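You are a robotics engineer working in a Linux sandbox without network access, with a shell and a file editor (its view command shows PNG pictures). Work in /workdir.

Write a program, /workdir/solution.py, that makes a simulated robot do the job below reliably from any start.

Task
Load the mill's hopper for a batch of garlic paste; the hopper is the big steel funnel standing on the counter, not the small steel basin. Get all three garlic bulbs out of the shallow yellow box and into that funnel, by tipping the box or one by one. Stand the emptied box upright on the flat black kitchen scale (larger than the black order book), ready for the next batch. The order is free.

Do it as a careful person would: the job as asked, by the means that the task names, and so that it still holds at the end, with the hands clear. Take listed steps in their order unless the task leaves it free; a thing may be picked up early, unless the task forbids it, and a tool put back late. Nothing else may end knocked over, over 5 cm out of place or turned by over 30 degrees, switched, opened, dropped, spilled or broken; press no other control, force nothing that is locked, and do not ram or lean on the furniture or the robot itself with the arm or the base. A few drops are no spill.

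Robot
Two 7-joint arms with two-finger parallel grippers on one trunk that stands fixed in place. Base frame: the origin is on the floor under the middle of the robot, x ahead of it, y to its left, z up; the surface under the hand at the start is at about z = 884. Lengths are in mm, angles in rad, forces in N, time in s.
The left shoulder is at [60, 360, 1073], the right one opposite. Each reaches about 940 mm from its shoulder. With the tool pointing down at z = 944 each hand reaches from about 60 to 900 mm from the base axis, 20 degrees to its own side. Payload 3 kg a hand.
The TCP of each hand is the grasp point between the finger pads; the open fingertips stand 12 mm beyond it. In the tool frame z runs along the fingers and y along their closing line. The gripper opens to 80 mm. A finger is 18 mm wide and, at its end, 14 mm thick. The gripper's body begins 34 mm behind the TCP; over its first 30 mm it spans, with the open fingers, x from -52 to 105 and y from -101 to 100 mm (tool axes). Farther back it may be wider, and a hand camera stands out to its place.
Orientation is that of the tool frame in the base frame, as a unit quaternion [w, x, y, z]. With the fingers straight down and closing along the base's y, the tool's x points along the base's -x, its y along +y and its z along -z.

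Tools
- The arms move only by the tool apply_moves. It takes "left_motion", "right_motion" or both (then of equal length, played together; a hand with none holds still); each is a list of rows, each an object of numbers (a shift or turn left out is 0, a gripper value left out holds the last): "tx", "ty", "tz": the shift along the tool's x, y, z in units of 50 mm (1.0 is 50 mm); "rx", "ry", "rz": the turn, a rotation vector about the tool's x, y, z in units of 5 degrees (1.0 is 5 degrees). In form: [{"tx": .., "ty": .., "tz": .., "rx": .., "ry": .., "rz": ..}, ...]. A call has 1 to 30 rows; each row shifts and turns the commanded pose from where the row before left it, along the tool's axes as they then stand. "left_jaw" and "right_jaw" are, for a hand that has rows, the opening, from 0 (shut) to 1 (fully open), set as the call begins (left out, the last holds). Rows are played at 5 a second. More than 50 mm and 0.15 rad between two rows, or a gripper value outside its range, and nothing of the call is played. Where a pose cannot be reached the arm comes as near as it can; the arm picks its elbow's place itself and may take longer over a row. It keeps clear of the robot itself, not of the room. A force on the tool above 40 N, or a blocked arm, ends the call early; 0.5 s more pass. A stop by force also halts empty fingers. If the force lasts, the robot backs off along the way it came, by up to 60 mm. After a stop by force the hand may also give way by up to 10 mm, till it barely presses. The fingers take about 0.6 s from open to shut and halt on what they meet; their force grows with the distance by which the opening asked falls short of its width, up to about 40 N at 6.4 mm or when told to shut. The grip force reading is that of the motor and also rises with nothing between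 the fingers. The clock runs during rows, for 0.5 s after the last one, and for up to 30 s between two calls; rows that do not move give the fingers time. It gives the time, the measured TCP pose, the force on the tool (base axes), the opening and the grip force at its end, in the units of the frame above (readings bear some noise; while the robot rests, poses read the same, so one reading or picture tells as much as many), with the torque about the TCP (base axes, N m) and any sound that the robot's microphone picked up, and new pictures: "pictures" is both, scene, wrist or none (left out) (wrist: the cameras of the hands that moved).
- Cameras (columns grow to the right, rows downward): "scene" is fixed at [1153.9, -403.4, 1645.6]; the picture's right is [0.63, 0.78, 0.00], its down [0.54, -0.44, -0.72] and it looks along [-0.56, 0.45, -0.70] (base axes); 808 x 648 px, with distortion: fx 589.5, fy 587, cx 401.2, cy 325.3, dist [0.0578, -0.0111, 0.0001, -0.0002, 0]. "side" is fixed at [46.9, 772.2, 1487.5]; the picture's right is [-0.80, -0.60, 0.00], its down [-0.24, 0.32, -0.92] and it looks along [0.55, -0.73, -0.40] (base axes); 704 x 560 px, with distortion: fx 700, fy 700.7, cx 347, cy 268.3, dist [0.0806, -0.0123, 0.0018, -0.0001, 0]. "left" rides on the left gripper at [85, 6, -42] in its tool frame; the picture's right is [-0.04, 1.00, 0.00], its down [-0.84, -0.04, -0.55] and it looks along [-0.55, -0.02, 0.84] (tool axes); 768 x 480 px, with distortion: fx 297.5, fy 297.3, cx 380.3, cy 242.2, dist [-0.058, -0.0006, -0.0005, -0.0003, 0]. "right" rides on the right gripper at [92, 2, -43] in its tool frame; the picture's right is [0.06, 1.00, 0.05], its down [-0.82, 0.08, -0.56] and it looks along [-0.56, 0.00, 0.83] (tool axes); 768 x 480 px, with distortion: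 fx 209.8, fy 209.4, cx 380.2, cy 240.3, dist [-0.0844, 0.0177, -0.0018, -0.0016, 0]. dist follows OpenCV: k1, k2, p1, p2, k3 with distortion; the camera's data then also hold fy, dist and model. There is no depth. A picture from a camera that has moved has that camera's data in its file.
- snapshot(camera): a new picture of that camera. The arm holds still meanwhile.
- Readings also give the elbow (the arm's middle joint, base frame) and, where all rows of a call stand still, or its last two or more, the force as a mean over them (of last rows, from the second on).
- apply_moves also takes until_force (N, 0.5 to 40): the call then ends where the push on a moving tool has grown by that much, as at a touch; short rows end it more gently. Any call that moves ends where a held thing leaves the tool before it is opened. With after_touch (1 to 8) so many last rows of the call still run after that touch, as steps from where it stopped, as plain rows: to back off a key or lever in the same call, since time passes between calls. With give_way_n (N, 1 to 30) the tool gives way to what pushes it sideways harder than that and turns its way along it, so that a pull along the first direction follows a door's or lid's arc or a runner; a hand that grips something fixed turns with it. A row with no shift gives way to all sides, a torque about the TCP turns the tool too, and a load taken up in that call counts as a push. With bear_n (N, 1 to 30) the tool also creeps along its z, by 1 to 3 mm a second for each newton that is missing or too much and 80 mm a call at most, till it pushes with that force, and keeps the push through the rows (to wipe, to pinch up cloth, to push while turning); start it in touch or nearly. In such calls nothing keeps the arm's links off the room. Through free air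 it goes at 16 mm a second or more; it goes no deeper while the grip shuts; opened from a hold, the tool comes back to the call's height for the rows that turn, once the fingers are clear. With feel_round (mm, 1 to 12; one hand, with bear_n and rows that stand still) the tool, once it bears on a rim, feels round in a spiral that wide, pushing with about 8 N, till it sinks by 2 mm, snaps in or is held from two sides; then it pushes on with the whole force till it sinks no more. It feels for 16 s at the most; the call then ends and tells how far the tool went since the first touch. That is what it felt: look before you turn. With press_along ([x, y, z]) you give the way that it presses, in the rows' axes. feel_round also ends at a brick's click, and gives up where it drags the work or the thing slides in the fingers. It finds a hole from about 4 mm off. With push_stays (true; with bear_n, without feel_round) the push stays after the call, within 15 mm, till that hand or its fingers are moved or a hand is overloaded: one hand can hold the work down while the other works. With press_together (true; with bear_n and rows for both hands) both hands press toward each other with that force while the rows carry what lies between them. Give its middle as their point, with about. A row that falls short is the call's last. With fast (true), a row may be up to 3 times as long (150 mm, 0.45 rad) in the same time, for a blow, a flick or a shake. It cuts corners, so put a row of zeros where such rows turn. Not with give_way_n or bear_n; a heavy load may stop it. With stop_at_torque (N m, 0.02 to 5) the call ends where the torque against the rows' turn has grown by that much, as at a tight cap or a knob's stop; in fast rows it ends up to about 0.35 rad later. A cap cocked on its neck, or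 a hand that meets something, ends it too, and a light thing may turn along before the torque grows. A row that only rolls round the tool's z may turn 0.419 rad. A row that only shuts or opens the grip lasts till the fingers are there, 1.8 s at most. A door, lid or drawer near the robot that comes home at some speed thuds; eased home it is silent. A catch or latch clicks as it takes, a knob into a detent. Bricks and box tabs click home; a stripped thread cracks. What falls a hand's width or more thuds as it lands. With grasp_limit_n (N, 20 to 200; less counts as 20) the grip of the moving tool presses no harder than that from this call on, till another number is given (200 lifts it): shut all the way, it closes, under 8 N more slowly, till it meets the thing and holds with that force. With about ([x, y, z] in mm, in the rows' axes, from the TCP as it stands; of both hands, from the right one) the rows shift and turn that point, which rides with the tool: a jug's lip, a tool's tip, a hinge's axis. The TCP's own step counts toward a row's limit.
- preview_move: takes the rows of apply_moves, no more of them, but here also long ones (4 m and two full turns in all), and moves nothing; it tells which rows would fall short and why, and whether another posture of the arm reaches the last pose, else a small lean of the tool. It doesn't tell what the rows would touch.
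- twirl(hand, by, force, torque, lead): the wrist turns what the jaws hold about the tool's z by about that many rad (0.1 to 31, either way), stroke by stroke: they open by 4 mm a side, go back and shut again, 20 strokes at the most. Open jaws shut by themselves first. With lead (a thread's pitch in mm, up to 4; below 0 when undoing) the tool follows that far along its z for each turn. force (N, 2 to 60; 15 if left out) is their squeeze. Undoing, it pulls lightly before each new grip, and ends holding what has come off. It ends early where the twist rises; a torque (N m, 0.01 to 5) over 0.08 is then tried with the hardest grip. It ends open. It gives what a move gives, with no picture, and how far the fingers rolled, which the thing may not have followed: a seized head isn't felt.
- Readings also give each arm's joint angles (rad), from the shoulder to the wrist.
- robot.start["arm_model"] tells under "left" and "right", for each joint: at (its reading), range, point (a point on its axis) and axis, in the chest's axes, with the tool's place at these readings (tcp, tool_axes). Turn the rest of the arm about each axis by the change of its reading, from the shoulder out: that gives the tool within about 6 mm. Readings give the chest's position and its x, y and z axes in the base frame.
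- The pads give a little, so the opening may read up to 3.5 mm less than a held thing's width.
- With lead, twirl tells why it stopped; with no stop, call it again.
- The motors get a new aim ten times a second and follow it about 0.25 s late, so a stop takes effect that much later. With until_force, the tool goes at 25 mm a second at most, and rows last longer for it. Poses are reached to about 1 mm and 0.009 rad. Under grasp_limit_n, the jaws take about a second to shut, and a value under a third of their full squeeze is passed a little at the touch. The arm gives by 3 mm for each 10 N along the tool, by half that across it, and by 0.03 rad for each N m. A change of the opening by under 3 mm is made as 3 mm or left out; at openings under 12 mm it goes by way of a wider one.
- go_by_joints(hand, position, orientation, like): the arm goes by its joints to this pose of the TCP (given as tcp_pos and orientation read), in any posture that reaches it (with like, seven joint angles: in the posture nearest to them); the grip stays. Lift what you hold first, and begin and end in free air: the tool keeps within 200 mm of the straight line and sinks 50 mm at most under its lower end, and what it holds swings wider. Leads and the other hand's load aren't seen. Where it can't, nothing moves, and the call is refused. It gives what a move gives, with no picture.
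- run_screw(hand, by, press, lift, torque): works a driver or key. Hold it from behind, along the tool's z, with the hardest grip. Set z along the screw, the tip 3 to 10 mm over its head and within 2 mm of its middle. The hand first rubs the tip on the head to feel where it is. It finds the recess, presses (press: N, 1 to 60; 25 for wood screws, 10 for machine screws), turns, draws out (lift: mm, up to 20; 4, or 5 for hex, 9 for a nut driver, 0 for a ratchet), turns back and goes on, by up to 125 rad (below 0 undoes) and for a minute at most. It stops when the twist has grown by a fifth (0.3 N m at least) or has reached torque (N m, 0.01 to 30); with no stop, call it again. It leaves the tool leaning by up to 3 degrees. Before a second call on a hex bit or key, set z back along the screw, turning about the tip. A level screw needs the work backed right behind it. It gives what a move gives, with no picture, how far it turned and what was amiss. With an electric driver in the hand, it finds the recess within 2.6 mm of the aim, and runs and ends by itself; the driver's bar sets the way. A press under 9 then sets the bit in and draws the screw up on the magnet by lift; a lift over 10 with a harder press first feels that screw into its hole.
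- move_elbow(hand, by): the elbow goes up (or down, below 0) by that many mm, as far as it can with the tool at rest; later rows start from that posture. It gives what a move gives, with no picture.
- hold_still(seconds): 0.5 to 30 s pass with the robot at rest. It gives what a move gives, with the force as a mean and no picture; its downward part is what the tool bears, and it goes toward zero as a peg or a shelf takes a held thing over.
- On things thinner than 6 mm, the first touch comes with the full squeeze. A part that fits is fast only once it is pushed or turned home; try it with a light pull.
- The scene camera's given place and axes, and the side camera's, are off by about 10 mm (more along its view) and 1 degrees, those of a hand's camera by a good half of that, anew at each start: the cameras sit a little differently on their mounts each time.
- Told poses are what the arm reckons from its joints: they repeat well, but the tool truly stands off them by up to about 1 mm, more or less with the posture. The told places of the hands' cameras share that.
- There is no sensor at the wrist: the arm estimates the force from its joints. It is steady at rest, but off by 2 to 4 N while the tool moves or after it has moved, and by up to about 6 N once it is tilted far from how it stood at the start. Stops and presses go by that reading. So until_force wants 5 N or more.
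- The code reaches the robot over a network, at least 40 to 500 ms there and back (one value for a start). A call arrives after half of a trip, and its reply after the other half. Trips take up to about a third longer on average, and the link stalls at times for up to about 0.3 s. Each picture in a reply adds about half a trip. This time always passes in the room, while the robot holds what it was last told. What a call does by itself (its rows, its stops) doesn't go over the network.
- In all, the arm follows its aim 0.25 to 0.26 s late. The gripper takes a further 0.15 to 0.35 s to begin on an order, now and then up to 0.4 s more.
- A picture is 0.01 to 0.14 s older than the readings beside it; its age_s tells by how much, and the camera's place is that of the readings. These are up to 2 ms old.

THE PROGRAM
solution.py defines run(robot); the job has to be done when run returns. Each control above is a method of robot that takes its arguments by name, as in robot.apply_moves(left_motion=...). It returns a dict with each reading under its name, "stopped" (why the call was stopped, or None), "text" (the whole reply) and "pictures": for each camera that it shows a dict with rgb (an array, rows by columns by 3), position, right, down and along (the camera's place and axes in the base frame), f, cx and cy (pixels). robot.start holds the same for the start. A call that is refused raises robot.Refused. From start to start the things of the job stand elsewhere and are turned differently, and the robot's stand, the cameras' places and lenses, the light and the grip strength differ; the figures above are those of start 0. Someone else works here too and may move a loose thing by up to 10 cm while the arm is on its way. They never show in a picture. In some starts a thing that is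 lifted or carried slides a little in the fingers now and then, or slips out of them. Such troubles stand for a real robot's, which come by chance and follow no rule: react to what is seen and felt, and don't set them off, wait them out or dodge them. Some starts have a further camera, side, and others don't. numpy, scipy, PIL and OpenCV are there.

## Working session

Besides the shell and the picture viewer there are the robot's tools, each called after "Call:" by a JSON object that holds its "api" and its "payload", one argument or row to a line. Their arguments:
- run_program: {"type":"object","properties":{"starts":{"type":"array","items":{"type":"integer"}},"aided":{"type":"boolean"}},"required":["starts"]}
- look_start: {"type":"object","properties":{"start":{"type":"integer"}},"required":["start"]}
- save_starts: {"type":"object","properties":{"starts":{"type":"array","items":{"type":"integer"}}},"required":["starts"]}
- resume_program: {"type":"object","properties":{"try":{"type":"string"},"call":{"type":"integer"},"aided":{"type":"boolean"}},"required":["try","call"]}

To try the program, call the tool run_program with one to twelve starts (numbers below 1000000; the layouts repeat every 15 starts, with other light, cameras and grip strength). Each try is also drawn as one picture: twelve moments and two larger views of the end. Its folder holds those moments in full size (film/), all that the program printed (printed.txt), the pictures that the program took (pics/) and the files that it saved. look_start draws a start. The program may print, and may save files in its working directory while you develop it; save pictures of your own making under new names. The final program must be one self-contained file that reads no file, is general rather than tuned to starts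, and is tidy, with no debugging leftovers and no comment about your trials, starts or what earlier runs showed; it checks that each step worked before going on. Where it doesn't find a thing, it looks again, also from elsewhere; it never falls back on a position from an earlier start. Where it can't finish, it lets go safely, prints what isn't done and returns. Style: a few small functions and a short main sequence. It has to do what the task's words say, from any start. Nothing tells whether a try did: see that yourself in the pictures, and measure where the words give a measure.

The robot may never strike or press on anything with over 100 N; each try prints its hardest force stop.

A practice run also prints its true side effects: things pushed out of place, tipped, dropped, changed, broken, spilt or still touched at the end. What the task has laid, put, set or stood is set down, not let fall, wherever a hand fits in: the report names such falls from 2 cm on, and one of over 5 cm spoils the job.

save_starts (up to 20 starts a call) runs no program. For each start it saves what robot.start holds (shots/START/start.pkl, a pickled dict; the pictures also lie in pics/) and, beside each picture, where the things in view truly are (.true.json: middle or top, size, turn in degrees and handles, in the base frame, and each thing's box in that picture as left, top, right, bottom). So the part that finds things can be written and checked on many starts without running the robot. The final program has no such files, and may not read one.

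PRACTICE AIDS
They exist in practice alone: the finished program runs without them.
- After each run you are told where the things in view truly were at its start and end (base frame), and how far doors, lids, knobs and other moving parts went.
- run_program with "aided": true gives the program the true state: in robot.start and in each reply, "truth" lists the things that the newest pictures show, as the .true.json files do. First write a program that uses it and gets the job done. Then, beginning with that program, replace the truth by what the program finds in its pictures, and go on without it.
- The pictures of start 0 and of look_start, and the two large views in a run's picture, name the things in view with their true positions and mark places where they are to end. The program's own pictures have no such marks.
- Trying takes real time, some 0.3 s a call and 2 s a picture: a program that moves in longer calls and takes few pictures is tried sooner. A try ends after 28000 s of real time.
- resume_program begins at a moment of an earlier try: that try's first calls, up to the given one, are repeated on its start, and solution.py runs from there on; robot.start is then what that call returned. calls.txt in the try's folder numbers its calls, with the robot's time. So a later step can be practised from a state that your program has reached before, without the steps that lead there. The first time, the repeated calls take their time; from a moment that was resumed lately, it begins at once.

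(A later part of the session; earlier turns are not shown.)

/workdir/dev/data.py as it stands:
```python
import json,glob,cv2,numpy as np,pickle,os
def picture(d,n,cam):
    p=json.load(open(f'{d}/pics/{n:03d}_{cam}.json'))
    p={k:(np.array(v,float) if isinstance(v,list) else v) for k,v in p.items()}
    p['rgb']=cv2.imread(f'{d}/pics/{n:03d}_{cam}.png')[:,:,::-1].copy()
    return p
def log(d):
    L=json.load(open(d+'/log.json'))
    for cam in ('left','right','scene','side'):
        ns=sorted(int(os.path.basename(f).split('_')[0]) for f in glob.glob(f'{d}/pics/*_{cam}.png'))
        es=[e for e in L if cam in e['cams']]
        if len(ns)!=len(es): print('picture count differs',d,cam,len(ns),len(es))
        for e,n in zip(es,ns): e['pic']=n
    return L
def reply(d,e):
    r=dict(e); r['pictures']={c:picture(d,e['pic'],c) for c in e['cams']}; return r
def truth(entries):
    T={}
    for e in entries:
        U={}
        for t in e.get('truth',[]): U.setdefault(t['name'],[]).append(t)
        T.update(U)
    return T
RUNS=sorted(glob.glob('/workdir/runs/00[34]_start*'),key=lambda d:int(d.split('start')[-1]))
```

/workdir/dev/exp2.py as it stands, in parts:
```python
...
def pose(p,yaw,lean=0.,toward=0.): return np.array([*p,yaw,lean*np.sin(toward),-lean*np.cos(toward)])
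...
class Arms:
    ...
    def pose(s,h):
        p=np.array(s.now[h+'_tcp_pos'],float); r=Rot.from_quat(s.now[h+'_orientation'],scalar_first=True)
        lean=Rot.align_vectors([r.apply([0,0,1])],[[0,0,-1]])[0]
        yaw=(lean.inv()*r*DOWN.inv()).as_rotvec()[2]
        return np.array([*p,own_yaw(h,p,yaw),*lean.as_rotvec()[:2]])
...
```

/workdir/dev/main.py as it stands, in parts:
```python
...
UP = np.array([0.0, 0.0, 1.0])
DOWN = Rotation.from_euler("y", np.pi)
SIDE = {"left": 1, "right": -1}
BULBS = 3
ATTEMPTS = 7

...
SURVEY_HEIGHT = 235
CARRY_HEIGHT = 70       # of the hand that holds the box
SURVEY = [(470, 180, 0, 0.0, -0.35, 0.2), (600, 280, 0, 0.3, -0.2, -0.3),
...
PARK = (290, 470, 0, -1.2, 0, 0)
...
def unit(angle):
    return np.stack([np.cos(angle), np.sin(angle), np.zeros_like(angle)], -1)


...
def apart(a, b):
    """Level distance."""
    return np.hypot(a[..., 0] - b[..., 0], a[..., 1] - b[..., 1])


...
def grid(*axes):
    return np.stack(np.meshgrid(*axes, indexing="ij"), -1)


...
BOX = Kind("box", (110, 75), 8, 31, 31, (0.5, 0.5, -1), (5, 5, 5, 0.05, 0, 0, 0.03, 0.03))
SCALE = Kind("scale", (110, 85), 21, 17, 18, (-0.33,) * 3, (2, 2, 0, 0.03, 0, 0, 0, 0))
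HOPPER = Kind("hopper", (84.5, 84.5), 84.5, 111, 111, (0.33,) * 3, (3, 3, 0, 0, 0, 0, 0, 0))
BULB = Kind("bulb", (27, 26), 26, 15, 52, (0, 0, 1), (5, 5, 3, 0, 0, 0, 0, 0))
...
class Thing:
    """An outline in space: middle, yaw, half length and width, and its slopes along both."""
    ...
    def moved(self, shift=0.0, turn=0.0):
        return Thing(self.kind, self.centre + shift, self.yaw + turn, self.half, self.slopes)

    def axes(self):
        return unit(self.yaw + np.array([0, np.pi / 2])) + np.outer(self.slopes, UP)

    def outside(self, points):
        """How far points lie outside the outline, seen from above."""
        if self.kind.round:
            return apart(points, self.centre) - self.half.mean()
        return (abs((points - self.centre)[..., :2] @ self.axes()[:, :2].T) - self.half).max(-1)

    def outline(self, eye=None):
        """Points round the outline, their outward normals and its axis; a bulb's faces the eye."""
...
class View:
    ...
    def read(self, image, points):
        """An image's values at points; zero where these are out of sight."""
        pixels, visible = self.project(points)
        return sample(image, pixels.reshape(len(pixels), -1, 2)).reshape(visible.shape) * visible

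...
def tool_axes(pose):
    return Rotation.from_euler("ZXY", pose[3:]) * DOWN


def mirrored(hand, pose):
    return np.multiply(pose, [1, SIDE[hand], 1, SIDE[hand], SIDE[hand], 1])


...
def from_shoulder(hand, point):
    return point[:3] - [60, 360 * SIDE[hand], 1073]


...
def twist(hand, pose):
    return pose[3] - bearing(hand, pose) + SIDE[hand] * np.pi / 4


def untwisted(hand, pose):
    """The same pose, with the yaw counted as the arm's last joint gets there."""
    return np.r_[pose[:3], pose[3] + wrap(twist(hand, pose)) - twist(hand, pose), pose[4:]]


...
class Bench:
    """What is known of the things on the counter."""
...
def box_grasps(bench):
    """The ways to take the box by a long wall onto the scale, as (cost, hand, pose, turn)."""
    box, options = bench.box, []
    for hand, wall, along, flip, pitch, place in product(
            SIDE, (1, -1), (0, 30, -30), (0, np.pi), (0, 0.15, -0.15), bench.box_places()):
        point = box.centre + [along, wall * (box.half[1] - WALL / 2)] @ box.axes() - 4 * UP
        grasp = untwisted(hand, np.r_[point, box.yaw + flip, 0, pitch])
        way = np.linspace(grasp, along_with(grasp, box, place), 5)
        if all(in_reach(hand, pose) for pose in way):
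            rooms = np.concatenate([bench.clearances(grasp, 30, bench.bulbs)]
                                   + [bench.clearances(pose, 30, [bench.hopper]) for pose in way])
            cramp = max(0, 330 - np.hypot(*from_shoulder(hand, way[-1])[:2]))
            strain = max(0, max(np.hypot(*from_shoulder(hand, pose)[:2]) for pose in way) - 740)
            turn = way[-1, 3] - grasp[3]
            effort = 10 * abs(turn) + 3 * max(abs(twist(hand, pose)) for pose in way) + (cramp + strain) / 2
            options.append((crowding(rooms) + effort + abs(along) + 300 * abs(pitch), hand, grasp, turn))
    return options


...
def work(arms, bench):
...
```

```bash
cd /workdir/dev; cat > lay.py <<'E'
from tools import *
def layouts():
    out={}
    for d in sorted(glob.glob('../runs/00[789]*')):
        s=int(d.split('start')[-1])%15
        if s in out: continue
        L=log(d); out[s]=truth(L[:28])
    return dict(sorted(out.items()))
if __name__=='__main__':
  import matplotlib; matplotlib.use('Agg')
  for s,T in layouts().items():
    bk=T['order book'][0]; a=np.radians(bk['yaw']+84); R=Rotation.from_euler('z',-a)
    loc=lambda t:np.round(R.apply(np.array(t['centre'])-bk['centre'])[:2]+[560,450]).astype(int)
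    print(s,'robot',np.round(R.apply(-np.array(bk['centre']))[:2]+[560,450]),round(np.degrees(-a)),*[f"{n[-5:]} {loc(T[n][0])} {T[n][0]['yaw']-np.degrees(a):.0f}" for n in ('yellow food box','kitchen scale','mill hopper','mug','steel basin') if n in T])
  print({n for T in layouts().values() for n in T})
E
python lay.py 2>&1 | tail -20
```

```text
Traceback (most recent call last):
  File "/workdir/dev/lay.py", line 10, in <module>
    import matplotlib; matplotlib.use('Agg')
    ^^^^^^^^^^^^^^^^^
ModuleNotFoundError: No module named 'matplotlib'
```

```bash
cd /workdir/dev; sed -i '/matplotlib/d' lay.py; sed -i "s/bk=T\['order book'\]\[0\]/bk=T.get('order book',[dict(yaw=-84,centre=[560,450,0])])[0]/" lay.py; python lay.py 2>&1 | tail -20
```

```text
0 robot [-26.  11.] -1 d box [ 787 -114] -4 scale [472 -86] 100 opper [755 331] -167 mug [ 728 -431] -47
1 robot [ 18. -40.] 3 d box [ 779 -116] 17 scale [522 -84] -27 opper [742 166] -98 mug [ 720 -438] -142
2 robot [ 26. -63.] -4 d box [ 804 -107] 8 scale [ 429 -168] 52 opper [728 255] 168 mug [ 705 -462] -114
3 robot [1309.   26.] -173 d box [ 792 -105] -352 scale [ 513 -163] -302 opper [745 140] -81 mug [ 744 -424] -132 basin [701 659] -89
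4 robot [ 19. -50.] 2 d box [ 786 -112] 10 scale [ 484 -102] -1 opper [752 300] -89 mug [ 763 -409] -45
5 robot [-17. -26.] 8 d box [ 806 -109] 10 scale [ 488 -171] 72 opper [737 163] -80 mug [ 758 -408] -114 basin [699 658] -89
6 robot [-30.  17.] 2 d box [ 809 -108] -16 scale [ 474 -100] -76 opper [754 132] -82 mug [ 812 -476] -68
7 robot [-31.  -1.] -5 d box [ 796 -122] -11 scale [ 477 -141] -91 opper [744 155] -79 mug [ 797 -498] -30
8 robot [ -8. -57.] 4 d box [ 804 -103] -5 scale [ 543 -188] -73 opper [745 168] -97 mug [ 748 -439] -48
9 robot [-34. -46.] 6 d box [ 803 -102] 17 scale [ 483 -209] -79 opper [733 161] -84 mug [ 736 -496] -112
10 robot [-30.  23.] -2 d box [ 796 -104] 10 scale [ 460 -128] 134 opper [762 162] -80 mug [ 714 -454] -79
11 robot [1264.  -49.] -183 d box [ 788 -102] -9 scale [ 488 -142] -194 opper [757 128] -92 mug [ 812 -503] -71 basin [701 658] -89
12 robot [ 58. -68.] -4 d box [ 803 -119] -11 scale [ 526 -151] 46 opper [745 174] -94 mug [ 773 -408] -55
13 robot [ 6. 22.] 0 d box [ 798 -110] 17 scale [ 414 -116] -6 opper [740 151] -108 mug [ 724 -487] -78
14 robot [12. 17.] 3 d box [ 795 -120] -10 scale [ 422 -140] 36 opper [755 157] -85 mug [ 834 -440] -126
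{'steel basin', 'garlic bulb', 'dish cloth', 'ballpoint pen', 'kitchen scale tare button', 'top counter drawer', 'mug', 'mill hopper', 'kitchen scale', 'yellow food box', 'order book cover', 'order book', 'tissue box', 'payment notice'}
```

```bash
cd /workdir/dev; python - <<'E'
s=open('main.py').read()
def rep(a,b):
    global s
    assert s.count(a)==1,(s.count(a),a)
    s=s.replace(a,b)
rep('CARRY_HEIGHT = 70 ','CARRY_HEIGHT = 80 ')
rep('@ box.axes() - 4 * UP','@ box.axes() - 7 * UP')
rep('ATTEMPTS = 7','ATTEMPTS = 9')
open('main.py','w').write(s)
E
cat > sim.py <<'E'
"""Planner-only simulation on sampled layouts (perfect perception, exact motion)."""
import sys,main,types
from main import *
def layout(rng,wide=1.0):
    U=lambda a,b:(a+b)/2+wide*rng.uniform(-1,1)*(b-a)/2
    z=U(872,890)
    opp=rng.random()<0.3
    rob=np.array([U(1245,1330),U(-55,45),0]) if opp else np.array([U(-45,60),U(-70,35),0]); a=U(-.14,.14)+np.pi*opp
    W=lambda x,y,h:Rotation.from_euler('z',-a).apply(np.array([x,y,z+h])-rob)
    while True:
        box=Thing(BOX,W(U(778,812),U(-122,-100),31),U(-.33,.33)+np.pi/2-a)
        scale=Thing(SCALE,W(U(405,550),U(-215,-75),17),rng.uniform(-np.pi,np.pi))
        hop=Thing(HOPPER,W(U(725,765),rng.choice([U(120,180),U(120,340)]),111)); mug=W(U(700,840),U(-510,-400),0)
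        if box.outside(hop.centre)>110 and scale.outside(hop.centre)>150 and box.outside(scale.outline()[0]).min()>25: break
    bulbs=[Thing(BULB,box.centre+k*70*unit(box.yaw)+UP*(19-31)) for k in(-1,0,1)]
    return z,box,scale,hop,mug,bulbs,opp
def stretch(hand,pose):
    f=tool_axes(pose).apply(UP); arm=from_shoulder(hand,pose)-207*f
    return np.hypot(arm@f,np.linalg.norm(np.cross(arm,f))-88)
class FA(Arms):
    def __init__(s,lay):
        s.z,s.box,s.scale,s.hop,s.mug,s.bulbs,_=lay; s.counter=s.z; s.hand='right'; s.held=None; s.op=80
        s.P={h:mirrored(h,PARK)+[0,0,s.z+235,0,0,0] for h in SIDE}; s.R=dict(boxhop=999,boxmug=999,handhop=999,handmug=999,stretch=999,twist=999,near=999,lean=0,graspl=0); s.notes=[]
    opening=property(lambda s:s.op)
    def pose_of(s,h): return untwisted(h,s.P[h])
    def look(s,*a): return []
    def rec(s,k,v): s.R[k]=min(s.R[k],v)
    def play(s,rows,jaw=None,**o):
        if jaw is not None: s.op=jaw if jaw else (54 if s.op>50 else 2.5)
        for r in rows:
            p=s.pose
            if r:
                v=np.array(list(r.values())); A=tool_axes(p)
                s.P[s.hand]=p=untwisted(s.hand,np.r_[p[:3]+A.apply(v[:3]*50),(A*Rotation.from_rotvec(v[3:]*5,degrees=True)*DOWN.inv()).as_euler('ZXY')])
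            s.rec('stretch',705-stretch(s.hand,p)); s.rec('twist',100*(2.8-abs(twist(s.hand,p)))); s.rec('near',np.hypot(*from_shoulder(s.hand,p)[:2]) if p[2]<s.z+200 else 999)
            body=p[:3]+tool_axes(p).apply(np.r_[grid(np.linspace(-52,52,5),np.linspace(-101,101,11),[-34,-90]).reshape(-1,3),grid([105],[-45,0,45],[-34,-90]).reshape(-1,3)])
            def room(P):
                h=P[:,2]-s.z
                return (np.maximum(apart(P,s.hop.centre)-np.minimum(85,40+45*h/111),h-111).min(),np.maximum(apart(P,s.mug)-65,h-113).min())
            a,b=room(body); s.rec('handmug',b)
            if apart(p,s.hop.centre)>60: s.rec('handhop',a)
            if s.held is BOX:
                o_=s.bench.box.outline()[0]; t=s.taken_at
                a,b=room(p[:3]+(tool_axes(p)*tool_axes(t).inv()).apply(o_-t[:3])); s.rec('boxhop',a); s.rec('boxmug',b); s.rec('lean',-100*np.hypot(*(p-t)[4:]))
        if 'grasp_limit_n' in o: s.notes.append(f"{s.hand[0]}{'B' if s.op<5 else 'g'}{s.pose[5]:.1f}"); s.rec('graspl',-100*abs(s.pose[5]))
        return 'touch' if 'until_force' in o and s.held is BOX else None
main.confirm=main.follow=lambda t,v:t.moved(); main.survey=lambda a,b:None
def trial(seed,wide):
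    lay=layout(np.random.default_rng(seed),wide); a=FA(lay); a.bench=b=Bench(); b.box,b.scale,b.hopper,b.bulbs=a.box,a.scale,a.hop,a.bulbs
    try: work(a,b); t=''
    except Trouble as e: t=str(e)
    return a,t,lay[-1]
if __name__=='__main__':
    np.set_printoptions(suppress=True,precision=0,linewidth=200); wide=float(sys.argv[3]); RR=[]
    for seed in range(int(sys.argv[1]),int(sys.argv[2])):
        a,t,opp=trial(seed,wide); R=a.R; RR.append(list(R.values()))
        bad={k:round(v) for k,v in R.items() if v<dict(near=270,lean=-12,graspl=-25,stretch=0).get(k,5)}
        if t or bad: print(seed,int(opp),a.box.centre[:2],a.scale.centre[:2],round(np.degrees(a.scale.yaw)),a.hop.centre[:2],*a.notes,bad,t)
    print(list(R)); print(np.percentile(RR,[0,2,10,50],axis=0))
E
time (python sim.py 0 100 1.0 > /tmp/a.txt & python sim.py 100 200 1.0 > /tmp/b.txt; wait); cat /tmp/a.txt /tmp/b.txt
```

```text
0 1 [443.  17.] [764. -36.] 114 [ 506. -226.] lg0.0 lg0.0 lg0.0 lB0.0 {'stretch': -31, 'near': 255, 'lean': -12} 
1 0 [828. -90.] [ 527. -213.] 91 [770. 151.] rB0.0 lg0.0 lg0.0 lg-0.2 {'near': 249} 
2 1 [513.  58.] [871.  53.] 22 [ 574. -329.] rg0.0 rg0.0 rg0.0 lB0.0 {'near': 255, 'lean': -45} 
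3 1 [504. 173.] [773. 292.] -39 [580. -77.] lg0.0 rg0.0 lg0.0 lB0.0 {'near': 253} 
4 0 [732. -65.] [471. -92.] 145 [697. 334.] rB0.0 lg0.0 lg0.0 lg0.0 {'near': 250} 
5 0 [785.  25.] [404.  15.] 55 [696. 275.] lB0.0 lg0.0 lg0.0 lg0.0 {'near': 255} 
6 0 [ 788. -185.] [ 482. -235.] -161 [808. 258.] rB0.0 lg0.0 lg0.0 lg-0.2 {'near': 251} 
7 0 [774. -32.] [489. -76.] -71 [688. 220.] rB0.0 lg0.0 lg0.0 lg0.0 {'near': 249} 
8 0 [ 786. -207.] [ 413. -205.] -93 [758.  72.] rg0.0 rg0.0 rg0.0 rB0.0 {'near': 255} 
9 1 [494.  96.] [896. 123.] -5 [ 562. -132.] lg0.0 lg0.0 lg0.0 lB0.0 {'near': 255, 'lean': -45} 
10 1 [533.  65.] [849.  38.] 117 [ 576. -328.] rg0.0 rg0.0 rg0.0 lB0.0 {'stretch': -66, 'near': 255, 'lean': -36} 
11 0 [793.  25.] [528.  -9.] -47 [699. 318.] lB0.0 lg0.0 lg0.0 lg0.0 {'near': 255} 
12 0 [837. -30.] [528.  -9.] 152 [777. 208.] rB0.0 lg0.0 lg0.0 lg0.0 {'near': 255} 
13 0 [744.  27.] [406. -16.] 173 [656. 462.] lB0.0 lg0.0 lg0.0 lg0.0 {'near': 255} 
14 0 [ 762. -156.] [ 437. -173.] 89 [709. 234.] rB0.0 lg0.0 lg0.0 lg0.0 {'near': 241} 
15 0 [791. -57.] [480. -23.] 101 [775. 377.] rB0.0 lg0.0 lg0.0 lg0.0 {'near': 249} 
16 0 [811. -97.] [444. -84.] -113 [793. 136.] rB0.0 lg0.0 lg0.0 lg0.0 {'near': 247} 
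17 1 [492. 134.] [763. 256.] -89 [ 570. -313.] rg0.0 rg0.0 rg0.0 lB0.0 {'near': 255} 
18 0 [ 800. -153.] [ 467. -200.] -67 [813. 273.] rB0.0 lg0.0 lg0.0 lg0.0 {'near': 245} 
19 0 [820.   2.] [467.   2.] 154 [741. 358.] lB0.0 lg0.0 lg0.0 lg0.0 {'near': 255} 
20 0 [815. -84.] [ 541. -123.] 50 [764. 173.] rB0.0 lg0.0 lg0.0 lg0.0 {'near': 253} 
21 0 [779. -81.] [512. -79.] -109 [730. 200.] rB0.0 lg0.0 lg0.0 lg0.0 {'near': 255} 
22 1 [440. 119.] [838. 157.] 39 [ 527. -132.] lg0.0 lg0.0 lg0.0 lB0.0 {'near': 255, 'lean': -12} 
23 0 [835. -95.] [ 536. -114.] -31 [778. 149.] rB0.0 lg0.0 lg0.0 lg0.0 {'near': 253} 
24 0 [ 772. -111.] [ 480. -145.] 78 [730. 281.] rB0.0 lg0.0 lg0.0 lg0.0 {'near': 248} 
25 1 [463. 148.] [810. 280.] 96 [519. -88.] lg0.0 lg0.0 rg0.0 lB0.0 {'near': 251} 
26 1 [463.  84.] [781. 139.] 2 [ 496. -206.] rg0.0 rg0.0 rg0.0 lB0.0 {'near': 251} 
27 0 [ 821. -186.] [ 471. -104.] -35 [784. 114.] rB0.0 lg0.0 lg0.0 lg0.0 {'near': 248} 
28 0 [752.  59.] [448.  18.] -61 [687. 324.] rB0.0 lg0.0 lg0.0 lg0.0 {'near': 247} 
29 0 [772.   9.] [411. -97.] 104 [700. 426.] lB0.0 lg0.0 lg0.0 lg0.0 {'near': 255} 
30 0 [ 832. -173.] [ 487. -163.] -90 [798. 119.] rB0.0 lg0.0 lg0.0 lg0.0 {'near': 248} 
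31 1 [519.  88.] [773.  97.] 49 [ 544. -195.] lg0.0 lg0.0 lg0.0 lB0.0 {'near': 255} 
32 0 [ 812. -107.] [ 524. -142.] -66 [761. 153.] rB0.0 lg0.0 lg0.0 lg0.0 {'near': 250} 
33 0 [738. -80.] [ 381. -109.] -93 [681. 153.] lg0.0 lg-0.2 rg0.0 rB0.0 {'handhop': -2, 'near': 255} 
34 0 [825. -97.] [500. -76.] 148 [771. 164.] rB0.0 lg0.0 lg0.0 lg0.0 {'near': 252} 
35 0 [736. -59.] [480. -64.] 113 [655. 245.] lg0.0 lg-0.2 rg0.0 rB0.0 {'near': 255} 
36 0 [ 741. -121.] [ 383. -187.] -62 [701. 151.] lg0.0 rg0.0 rg0.0 rB0.0 {'near': 255} 
37 0 [835. -62.] [ 479. -180.] 125 [782. 185.] rB0.0 lg0.0 lg0.0 lg0.0 {'near': 248} 
38 1 [537.  48.] [850.  53.] -131 [ 555. -224.] lg0.0 rg0.0 lg0.0 lB-0.2 {'near': 255, 'lean': -15} 
39 0 [834. -99.] [570. -97.] 95 [786. 153.] rB0.0 lg0.0 lg0.0 lg0.0 {'near': 254} 
40 0 [752. -88.] [435. -72.] -140 [685. 157.] rg0.0 rg0.0 rg0.0 rB0.0 {'handhop': -1, 'near': 255} 
41 0 [ 805. -207.] [ 469. -192.] 84 [799.  46.] rg0.0 rg0.0 rg0.0 rB0.0 {'near': 255} 
42 0 [773. -21.] [ 394. -111.] -47 [679. 377.] lB0.0 lg0.0 lg0.0 lg0.0 {'near': 255} 
43 1 [464. 123.] [785. 162.] 164 [ 482. -164.] lg0.0 lg0.0 lg0.0 lB0.0 {'near': 255} 
44 1 [455. 204.] [757. 243.] 164 [ 562. -230.] lg0.0 rg0.0 lg0.0 lB0.0 {'near': 250} 
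45 0 [ 769. -122.] [ 429. -137.] 46 [724. 219.] rB0.0 lg0.0 lg0.0 lg0.0 {'near': 243} 
46 1 [498.  55.] [797.  21.] 137 [ 504. -187.] lg0.0 lg0.0 lg0.0 lB0.0 {'stretch': -31, 'near': 255, 'lean': -15} 
47 0 [ 771. -160.] [ 454. -192.] 90 [774. 112.] rB0.0 lg0.0 lg0.0 lg0.0 {'near': 243} 
48 0 [ 793. -146.] [ 499. -210.] -142 [727. 169.] rg0.0 rg0.0 rg0.0 rB0.0 {'stretch': -3, 'near': 255} 
49 0 [ 777. -134.] [ 474. -216.] 141 [760. 114.] rg0.0 rg0.0 rg0.0 rB0.0 {'near': 255} 
50 0 [797. -94.] [ 465. -176.] 175 [718. 169.] rB0.0 lg0.0 lg0.0 lg0.0 {'near': 253} 
51 0 [ 796. -122.] [ 475. -138.] 147 [799. 268.] rB0.0 lg0.0 lg0.0 lg0.0 {'near': 249} 
52 0 [782. -47.] [467. -31.] -32 [750. 220.] rB0.0 lg0.0 lg0.0 lg0.0 {'near': 250} 
53 0 [824. -58.] [ 492. -178.] -173 [742. 229.] rB0.0 lg0.0 lg0.0 lg0.0 {'near': 254} 
54 0 [854.  -9.] [547. -27.] -140 [727. 352.] rB-0.2 lg0.0 lg0.0 lg0.0 {'near': 255} 
55 0 [826. -59.] [ 437. -100.] -58 [771. 242.] rB0.0 lg0.0 lg0.0 lg0.0 {'near': 243} 
56 1 [544. 119.] [840. 186.] -169 [ 578. -162.] lg0.0 lg0.0 lg0.0 lB0.0 {'near': 255} 
57 0 [742. -56.] [ 408. -121.] -112 [690. 386.] lB0.0 lg0.0 lg0.0 lg0.0 {'near': 255} 
58 0 [ 792. -144.] [495. -86.] 12 [777. 187.] rB0.0 lg0.0 lg0.0 lg0.0 {'near': 254} 
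59 0 [821. -20.] [456. -14.] -27 [769. 225.] rB0.0 lg0.0 lg0.0 lg0.0 {'near': 249} 
60 1 [465.  98.] [805. 133.] 64 [ 510. -163.] lg0.0 lg0.0 lg0.0 lB0.0 {'near': 255} 
61 0 [788. -90.] [ 410. -116.] 61 [719. 273.] rB0.0 lg0.0 lg0.0 lg0.0 {'near': 239} 
62 0 [ 768. -113.] [ 479. -168.] 118 [697. 135.] rg0.0 rg0.0 rg0.0 rB0.0 {'near': 255} 
63 0 [813. -29.] [493. -18.] -2 [748. 283.] rB0.0 lg0.0 lg0.0 lg0.0 {'near': 255} 
64 0 [ 808. -146.] [ 445. -219.] -29 [801. 119.] rB0.0 lg0.0 lg0.0 lg0.0 {'near': 244} 
65 0 [ 789. -169.] [ 408. -219.] -67 [760. 183.] rB0.0 lg0.0 lg0.0 lg0.0 {'near': 237} 
66 0 [ 845. -109.] [510. -79.] 105 [781. 291.] rB0.0 lg0.0 lg0.0 lg0.0 {'near': 251} 
67 1 [498.  76.] [872.  38.] -100 [ 554. -348.] rg0.0 rg0.0 rg0.0 {'near': 255} no hand can get the box to the scale
68 0 [ 754. -217.] [ 439. -246.] -121 [755. 145.] rB0.0 lg0.0 lg0.0 lg0.0 {'near': 243} 
69 0 [ 761. -112.] [ 361. -125.] 103 [706. 276.] rB0.0 lg0.0 lg0.0 lg0.0 {'near': 232} 
70 0 [ 783. -206.] [ 422. -230.] -17 [751.  51.] rg0.0 rg0.0 rg0.0 rB0.0 {'handhop': 5, 'near': 255} 
71 0 [751. -45.] [ 471. -168.] 111 [691. 200.] lg0.0 lg-0.2 rg0.0 rB0.0 {'handhop': 2, 'near': 255} 
72 1 [479.  37.] [818. -11.] 147 [ 512. -236.] rg0.0 rg0.0 rg0.0 lB0.0 {'stretch': -59, 'near': 252, 'lean': -30} 
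73 0 [804. -74.] [ 554. -104.] -151 [724. 308.] rB0.0 lg0.0 lg0.0 lg0.0 {'near': 255} 
74 0 [ 767. -136.] [ 517. -116.] 5 [740. 143.] lg-0.2 lg0.4 rg0.0 rB0.0 {'handhop': -3, 'stretch': -1, 'near': 255, 'graspl': -40} 
75 1 [508.  54.] [793. 132.] -31 [ 523. -202.] lg0.0 lg0.0 lg0.0 lB0.0 {'near': 255} 
76 0 [770. -25.] [ 428. -122.] -112 [675. 257.] rB0.0 lg0.0 lg0.0 lg0.0 {'near': 243} 
77 0 [813. -28.] [481. -45.] 93 [756. 273.] rB0.0 lg0.0 lg0.0 lg0.0 {'near': 249} 
78 0 [ 792. -103.] [ 484. -121.] 126 [716. 284.] rB0.0 lg0.0 lg0.0 lg0.0 {'near': 249} 
79 1 [531. 122.] [889. 180.] 4 [ 591. -113.] lg0.0 lg0.0 lg0.0 lB0.0 {'near': 255, 'lean': -33} 
80 1 [465. 101.] [740. 180.] 123 [ 507. -192.] lg0.0 lg0.0 lg0.0 lB0.0 {'near': 255} 
81 1 [526. 126.] [874. 228.] 150 [ 574. -323.] rg0.0 rg0.0 rg0.0 lB0.0 {'stretch': -40, 'near': 255, 'lean': -21} 
82 0 [ 836. -129.] [ 571. -213.] 7 [758. 158.] rB0.0 lg0.0 lg0.0 lg-0.2 {'near': 255} 
83 1 [508. 101.] [834. 144.] -4 [ 559. -161.] lg0.0 lg0.0 lg0.0 lB0.0 {'near': 255} 
84 0 [777. -72.] [420. -88.] -102 [695. 176.] rB0.0 lg0.0 lg0.0 lg0.0 {'near': 242} 
85 0 [ 787. -182.] [ 412. -166.] -129 [753.  65.] rg0.0 rg0.0 rg0.0 rB0.0 {'near': 255} 
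86 1 [489. 101.] [828. 180.] -127 [ 569. -201.] lg0.0 lg0.0 lg0.0 lB0.0 {'near': 255} 
87 0 [813. -74.] [ 541. -142.] 153 [749. 173.] rB0.0 lg0.0 lg0.0 lg0.0 {'near': 254} 
88 0 [ 749. -155.] [ 398. -227.] -48 [731. 131.] rg0.0 rg0.0 rg0.0 rB0.0 {'near': 255} 
89 0 [776. -46.] [ 415. -127.] -2 [734. 233.] rB0.0 lg0.0 lg0.0 lg0.0 {'near': 249} 
90 0 [ 767. -123.] [ 445. -214.] -133 [764. 251.] rB0.0 lg0.0 lg0.0 lg0.0 {'near': 246} 
91 0 [ 757. -148.] [ 411. -134.] -111 [734. 144.] lg-0.2 rg0.0 rg0.0 rB0.0 {'near': 255} 
92 1 [451. 159.] [747. 286.] -125 [ 568. -163.] lg0.0 lg0.0 lg0.0 lB0.0 {'near': 255} 
93 0 [ 772. -112.] [ 504. -209.] 172 [768. 118.] rB0.0 lg0.0 lg0.0 lg0.0 {'stretch': 0, 'near': 255} 
94 0 [757.  -8.] [419.   6.] 0 [715. 251.] lB0.0 lg0.0 lg0.0 lg0.0 {'near': 255} 
95 0 [817. -68.] [ 544. -113.] -87 [758. 336.] rB0.0 lg0.0 lg0.0 lg0.0 {'near': 253} 
96 0 [ 788. -108.] [ 523. -169.] 113 [722. 234.] rB0.0 lg0.0 lg0.0 lg0.0 {'near': 250} 
97 0 [804. -82.] [ 458. -111.] 159 [709. 176.] rB0.0 lg0.0 lg0.0 lg0.0 {'near': 255} 
98 0 [831.  20.] [495. -64.] -124 [738. 261.] lB0.0 lg0.0 lg0.0 lg0.0 {'near': 255} 
99 0 [ 783. -173.] [ 459. -177.] 155 [731. 151.] rg0.0 rg0.0 rg0.0 rB0.0 {'near': 255} 
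['boxhop', 'boxmug', 'handhop', 'handmug', 'stretch', 'twist', 'near', 'lean', 'graspl']
[[  9.  49.  -3.  46. -66.  27. 232. -45. -40.]
 [ 11.  53.  -1.  56. -41.  41. 239. -36. -20.]
 [ 40.  96.  17.  76.   2.  48. 244.  -9.  -1.]
 [ 90. 134. 106. 111.   6. 100. 255.   0.   0.]]
100 0 [ 801. -146.] [ 499. -191.] 173 [786. 211.] rB0.0 lg0.0 lg0.0 lg0.0 {'near': 255} 
101 0 [776. -50.] [ 518. -146.] 110 [706. 176.] rB0.0 lg0.0 lg0.0 lg0.0 {'near': 250} 
102 0 [ 748. -102.] [ 499. -168.] -141 [707. 169.] lg0.2 lg-0.2 rg0.0 rB0.0 {'stretch': -2, 'near': 255} 
103 1 [491.  98.] [768. 108.] -7 [ 473. -349.] rg0.0 rg0.0 rg0.0 lB0.0 {'near': 254} 
104 0 [827. -20.] [522. -25.] -156 [756. 385.] rB0.0 lg0.0 lg0.0 lg0.0 {'near': 255} 
105 0 [822. -62.] [ 533. -143.] 20 [783. 218.] rB0.0 lg0.0 lg0.0 lg0.0 {'near': 255} 
106 1 [483.  44.] [823.  93.] 49 [ 499. -254.] lg0.0 lg0.0 lg0.0 lB0.0 {'near': 255, 'lean': -12} 
107 0 [ 773. -118.] [ 422. -107.] -97 [726. 138.] rg0.0 rg0.0 rg0.0 rB0.0 {'near': 255} 
108 0 [817. -19.] [507. -59.] 12 [765. 236.] rB0.0 lg0.0 lg0.0 lg0.0 {'near': 255} 
109 0 [ 748. -104.] [449. -52.] 174 [717. 175.] lg-0.2 rg0.0 rg0.0 rB0.0 {'handhop': 0, 'near': 255} 
110 0 [783. -46.] [ 398. -107.] 9 [694. 192.] lg0.0 rg0.0 rg0.0 rB0.0 {'handhop': -3, 'stretch': -5, 'near': 255} 
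111 1 [514.  77.] [860. 134.] -58 [ 518. -240.] lg0.0 lg0.0 rg0.0 lB0.0 {'stretch': -36, 'near': 255, 'lean': -24} 
112 0 [755.  54.] [414.   3.] -162 [685. 329.] lg0.0 lg0.0 lg0.0 lB0.0 {'stretch': -2, 'near': 255} 
113 1 [444. 122.] [844. 131.] -4 [ 509. -125.] lg0.0 rg0.0 lg0.0 lB0.0 {'near': 250, 'lean': -15} 
114 1 [486. 113.] [754. 192.] -122 [ 552. -155.] lg0.0 lg0.0 lg0.0 lB0.0 {'near': 255} 
115 0 [780. -16.] [ 444. -110.] -126 [695. 230.] lB0.0 lg0.0 lg0.0 lg0.0 {'near': 255} 
116 0 [ 743. -147.] [ 394. -175.] -66 [677. 296.] rB0.0 lg0.0 lg0.0 lg0.0 {'near': 236} 
117 1 [508.  86.] [865. 115.] 130 [ 558. -141.] lg0.0 lg0.0 lg0.0 lB0.0 {'stretch': -55, 'near': 255, 'lean': -30} 
118 0 [795. -67.] [484. -49.] -154 [775. 255.] rB0.0 lg0.0 lg0.0 lg0.0 {'near': 255} 
119 0 [ 732. -108.] [442. -55.] -131 [741. 270.] rB0.0 lg0.0 lg0.0 lg0.0 {'near': 249} 
120 1 [488. 119.] [845. 183.] -31 [ 527. -255.] lg0.0 rg0.0 lg0.0 lB0.0 {'stretch': 0, 'near': 253, 'lean': -12} 
121 1 [513. 102.] [884. 191.] 101 [ 558. -188.] lg0.0 lg0.0 lg0.0 lB0.1 {'stretch': -57, 'near': 255, 'lean': -12} 
122 1 [486.  27.] [742. -16.] -168 [ 508. -232.] lg0.0 rg0.0 lg0.0 lB0.0 {'near': 253} 
123 1 [450. 106.] [732. 121.] 5 [ 545. -157.] lg0.0 lg0.0 lg0.0 lB0.0 {'near': 255} 
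124 0 [ 747. -159.] [ 404. -193.] -61 [681. 141.] rg0.0 rg0.0 rg0.0 rB0.0 {'near': 255} 
125 0 [809.  37.] [469. -95.] 40 [733. 268.] lB0.0 lg0.0 lg0.0 lg0.0 {'near': 255} 
126 0 [829. -50.] [ 541. -174.] 101 [753. 174.] rB0.0 lg0.0 lg0.0 lg0.0 {'near': 251} 
127 1 [465. 161.] [813. 286.] 150 [ 545. -113.] lg0.0 lg0.0 lg0.0 lB0.0 {'near': 255} 
128 0 [801.  20.] [490. -73.] 133 [710. 282.] lB0.0 lg0.0 lg0.0 lg0.0 {'near': 255} 
129 1 [525.  96.] [797. 148.] -110 [ 539. -267.] rg0.0 rg0.0 lg0.0 lB0.0 {'near': 255} 
130 1 [484.  73.] [775. 146.] -30 [ 502. -209.] lg0.0 lg0.0 lg0.0 lB0.0 {'near': 255} 
131 0 [801.  46.] [487.  20.] 103 [712. 303.] lB0.0 lg0.0 lg0.0 lg0.0 {'near': 255} 
132 0 [ 750. -204.] [ 492. -244.] 175 [757. 244.] rB0.0 lg0.0 lg0.0 lg-0.2 {'near': 253} 
133 0 [ 790. -116.] [ 492. -134.] 91 [767. 245.] rB0.0 lg0.0 lg0.0 lg0.0 {'near': 249} 
134 0 [798. -73.] [ 431. -155.] 37 [716. 220.] rB0.0 lg0.0 lg0.0 lg0.0 {'near': 245} 
135 1 [524. 187.] [774. 237.] 20 [ 609. -228.] rg0.0 rg0.0 rg0.0 lB0.0 {'near': 255} 
136 1 [465.  40.] [829.   6.] 8 [ 498. -296.] rg0.0 rg0.0 lg0.0 rB0.0 {'near': 248, 'lean': -33} 
137 1 [486. 121.] [865. 162.] 119 [ 526. -220.] lg0.0 lg0.0 lg0.0 lB0.0 {'stretch': -45, 'near': 255, 'lean': -24} 
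138 0 [ 766. -215.] [ 385. -192.] -51 [728.  30.] rg0.0 rg0.0 rg0.0 rB0.0 {'handhop': -7, 'near': 255} 
139 0 [ 799. -144.] [ 551. -117.] -151 [804. 301.] rB0.0 lg0.0 lg0.0 lg0.0 {'near': 255} 
140 0 [765. -88.] [399. -43.] -144 [731. 236.] rB0.0 lg0.0 lg0.0 lg0.0 {'near': 246} 
141 0 [842. -72.] [527. -61.] 85 [790. 342.] rB0.0 lg0.0 lg0.0 lg0.0 {'near': 252} 
142 1 [502. 120.] [857. 128.] 19 [ 534. -133.] lg0.0 rg0.0 lg0.0 lB0.0 {'near': 254, 'lean': -24} 
143 0 [ 792. -159.] [ 450. -223.] -54 [764. 241.] rB0.0 lg0.0 lg0.0 lg0.0 {'near': 243} 
144 1 [486.  83.] [784. 193.] -114 [ 534. -150.] lg0.0 lg0.0 rg0.0 lB0.0 {'near': 252} 
145 1 [524.  26.] [876. -40.] -79 [ 555. -231.] lg0.0 rg0.0 lg0.0 {'near': 255} no hand can get the box to the scale
146 0 [ 769. -173.] [ 396. -216.] 158 [763. 170.] rB0.0 lg0.0 lg0.0 lg0.0 {'near': 249} 
147 0 [ 756. -166.] [ 426. -225.] 29 [717.  78.] rg0.0 rg0.0 rg0.0 rB0.0 {'near': 255} 
148 0 [780. -79.] [ 465. -110.] 40 [726. 202.] rB0.0 lg0.0 lg0.0 lg0.0 {'near': 249} 
149 1 [478. 136.] [756. 179.] 127 [ 536. -257.] lg0.0 rg0.0 lg0.0 lB0.0 {'near': 252} 
150 0 [ 761. -109.] [ 405. -158.] 34 [722. 172.] rg0.0 rg0.0 rg0.0 rB0.0 {'stretch': -3, 'near': 255} 
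151 0 [ 766. -118.] [ 440. -148.] -168 [732. 217.] rB0.0 lg0.0 lg0.0 lg0.0 {'near': 251} 
152 1 [446.  96.] [798. 113.] 143 [ 496. -174.] lg0.0 lg0.0 lg0.0 lB0.0 {'near': 255} 
153 0 [ 848. -106.] [ 579. -215.] 170 [764. 130.] rB0.0 lg0.0 lg0.0 rg0.0 {'stretch': -4, 'near': 255} 
154 0 [ 792. -152.] [ 540. -198.] -34 [813. 176.] rB0.0 lg0.0 lg0.0 lg0.0 {'near': 251} 
155 0 [816. -57.] [ 473. -134.] -33 [750. 214.] rB0.0 lg0.0 lg0.0 lg0.0 {'near': 248} 
156 1 [445.  84.] [804. 211.] 164 [ 535. -324.] rg0.0 rg0.0 rg0.0 lB0.0 {'near': 248} 
157 0 [815. -33.] [536. -48.] -106 [721. 228.] rB0.0 lg0.0 lg0.0 lg0.0 {'near': 255} 
158 0 [ 785. -161.] [ 402. -115.] 8 [721. 109.] rg0.0 rg0.0 rg0.0 rB0.0 {'near': 255} 
159 0 [ 782. -169.] [ 414. -187.] -144 [764. 157.] rB0.0 lg0.0 lg0.0 lg0.0 {'near': 245} 
160 0 [ 793. -141.] [ 476. -166.] -26 [747. 206.] rB0.0 lg0.0 lg0.0 lg0.0 {'near': 248} 
161 0 [802. -82.] [ 489. -109.] 164 [778. 270.] rB0.0 lg0.0 lg0.0 lg0.0 {'near': 255} 
162 1 [477. 211.] [776. 269.] -105 [ 581. -233.] rg0.0 rg0.0 lg0.0 lB0.0 {'near': 252} 
163 1 [487. 173.] [805. 173.] 68 [ 542. -131.] rg0.0 rg0.0 rg0.0 lB0.0 {'near': 253} 
164 0 [819.  18.] [ 438. -113.] -125 [730. 430.] lB0.0 lg0.0 lg0.0 lg0.0 {'near': 255} 
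165 0 [ 730. -210.] [ 370. -196.] 62 [713. 132.] rg0.0 lg-0.2 rg0.0 rB0.0 {'near': 255} 
166 1 [510.  18.] [851. -54.] -59 [ 499. -371.] rg0.0 rg0.0 rg0.0 rB-0.1 {'near': 255} 
167 0 [ 768. -124.] [ 511. -161.] 75 [745. 146.] rg0.0 rg0.0 rg0.0 rB0.0 {'near': 255} 
168 1 [529. 131.] [899. 156.] 123 [ 554. -113.] lg0.0 lg0.0 lg0.0 lB0.1 {'stretch': -82, 'near': 255, 'lean': -27} 
169 0 [788. -43.] [ 517. -162.] 148 [714. 267.] rB0.0 lg0.0 lg0.0 lg0.0 {'near': 251} 
170 0 [776. -85.] [ 467. -111.] 130 [705. 156.] rB0.0 lg0.0 lg0.0 lg0.0 {'near': 248} 
171 0 [ 775. -142.] [ 512. -136.] -98 [759. 126.] rg0.0 rg0.0 rg0.0 rB0.0 {'near': 255} 
172 0 [774. -70.] [412. -55.] -175 [722. 228.] rB0.0 lg0.0 lg0.0 lg0.0 {'near': 251} 
173 0 [818. -49.] [552. -39.] 154 [767. 227.] rB0.0 lg0.0 lg0.0 lg0.0 {'near': 255} 
174 0 [748.   7.] [483. -41.] -175 [690. 226.] rB0.0 lg0.0 lg0.0 lg0.0 {'near': 255} 
175 0 [825.  51.] [487. -52.] 77 [748. 461.] lB0.0 lg0.0 lg0.0 lg0.0 {'near': 255} 
176 1 [544.  87.] [898.  69.] -48 [ 562. -151.] lg0.0 rg0.0 lg0.0 lB0.1 {'stretch': -90, 'near': 255, 'lean': -48} 
177 0 [ 755. -160.] [ 398. -148.] -173 [741. 140.] lg-0.2 rg0.0 rg0.0 rB0.0 {'near': 255} 
178 1 [438. 153.] [808. 253.] 89 [490. -83.] lg0.0 lg0.0 lg0.0 lB0.0 {'near': 255} 
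179 0 [ 722. -106.] [403. -51.] -24 [682. 168.] lg0.0 lg-0.2 rg0.0 rB0.0 {'near': 255} 
180 0 [786.   4.] [527. -91.] 35 [691. 410.] lB0.0 lg0.0 lg0.0 lg0.0 {'near': 255} 
181 0 [ 779. -183.] [ 436. -209.] 27 [791. 239.] rB0.0 lg0.0 lg0.0 lg0.0 {'near': 245} 
182 0 [ 775. -134.] [492. -80.] -151 [745. 145.] rg0.0 rg0.0 rg0.0 rB0.0 {'stretch': -3, 'near': 255} 
183 0 [ 771. -100.] [ 422. -110.] 152 [739. 332.] rB0.0 lg0.0 lg0.0 lg0.0 {'near': 245} 
184 0 [ 726. -181.] [ 380. -154.] 57 [713.  99.] rg0.0 rg0.0 rg0.0 rB0.0 {'near': 255} 
185 0 [795. -52.] [ 521. -127.] -97 [727. 240.] rB0.0 lg0.0 lg0.0 lg0.0 {'near': 251} 
186 0 [ 760. -146.] [ 423. -111.] 132 [718. 109.] rg0.0 rg0.0 rg0.0 rB0.0 {'near': 255} 
187 0 [ 779. -146.] [ 450. -216.] 65 [768. 276.] rB0.0 lg0.0 lg0.0 lg0.0 {'near': 243} 
188 0 [ 742. -148.] [ 447. -154.] -52 [709. 300.] rB0.0 lg0.0 lg0.0 lg0.0 {'near': 244} 
189 1 [488. 196.] [820. 271.] 150 [551. -80.] rg0.0 rg0.0 rg0.0 lB0.0 {'near': 252} 
190 1 [524. 106.] [818.  66.] -101 [ 560. -336.] rg0.0 rg0.0 rg0.0 lB0.0 {'near': 255, 'lean': -15} 
191 0 [ 833. -109.] [ 455. -119.] 24 [800. 344.] rB0.0 lg0.0 lg0.0 lg0.0 {'near': 249} 
192 0 [ 830. -165.] [ 448. -175.] 95 [798.  99.] rB0.0 lg0.0 lg0.0 lg0.0 {'near': 243} 
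193 1 [496. 131.] [801. 163.] 140 [ 581. -220.] lg0.0 rg0.0 lg0.0 lB0.0 {'near': 254} 
194 0 [829. -88.] [ 560. -132.] 171 [745. 166.] rB0.0 lg0.0 lg0.0 lg0.0 {'near': 255} 
195 1 [530.  78.] [825.  76.] -47 [ 577. -317.] rg0.0 rg0.0 rg0.0 lB0.0 {'stretch': -10, 'near': 255, 'lean': -15} 
196 0 [759. -66.] [397. -65.] 155 [709. 207.] lB0.0 lg0.0 lg0.0 lg0.0 {'near': 255} 
197 0 [773. -52.] [ 376. -168.] 127 [680. 213.] rB0.0 lg0.0 lg0.0 lg0.0 {'near': 236} 
198 0 [ 834. -169.] [ 471. -112.] 49 [784. 107.] rB0.0 lg0.0 lg0.0 lg0.0 {'near': 249} 
199 0 [848. -72.] [ 492. -124.] 166 [801. 175.] rB0.0 lg0.0 lg0.0 lg0.0 {'near': 255} 
['boxhop', 'boxmug', 'handhop', 'handmug', 'stretch', 'twist', 'near', 'lean', 'graspl']
[[ 23.  45.  -7.  40. -90.  28. 236. -48. -20.]
 [ 24.  62.   0.  56. -57.  33. 242. -30. -20.]
 [ 44.  85.  24.  70.  -3.  50. 246. -12.  -1.]
 [ 94. 145. 102. 111.   6. 116. 255.   0.   0.]]
real	1m44.825s
user	3m22.080s
sys	0m0.197s
```

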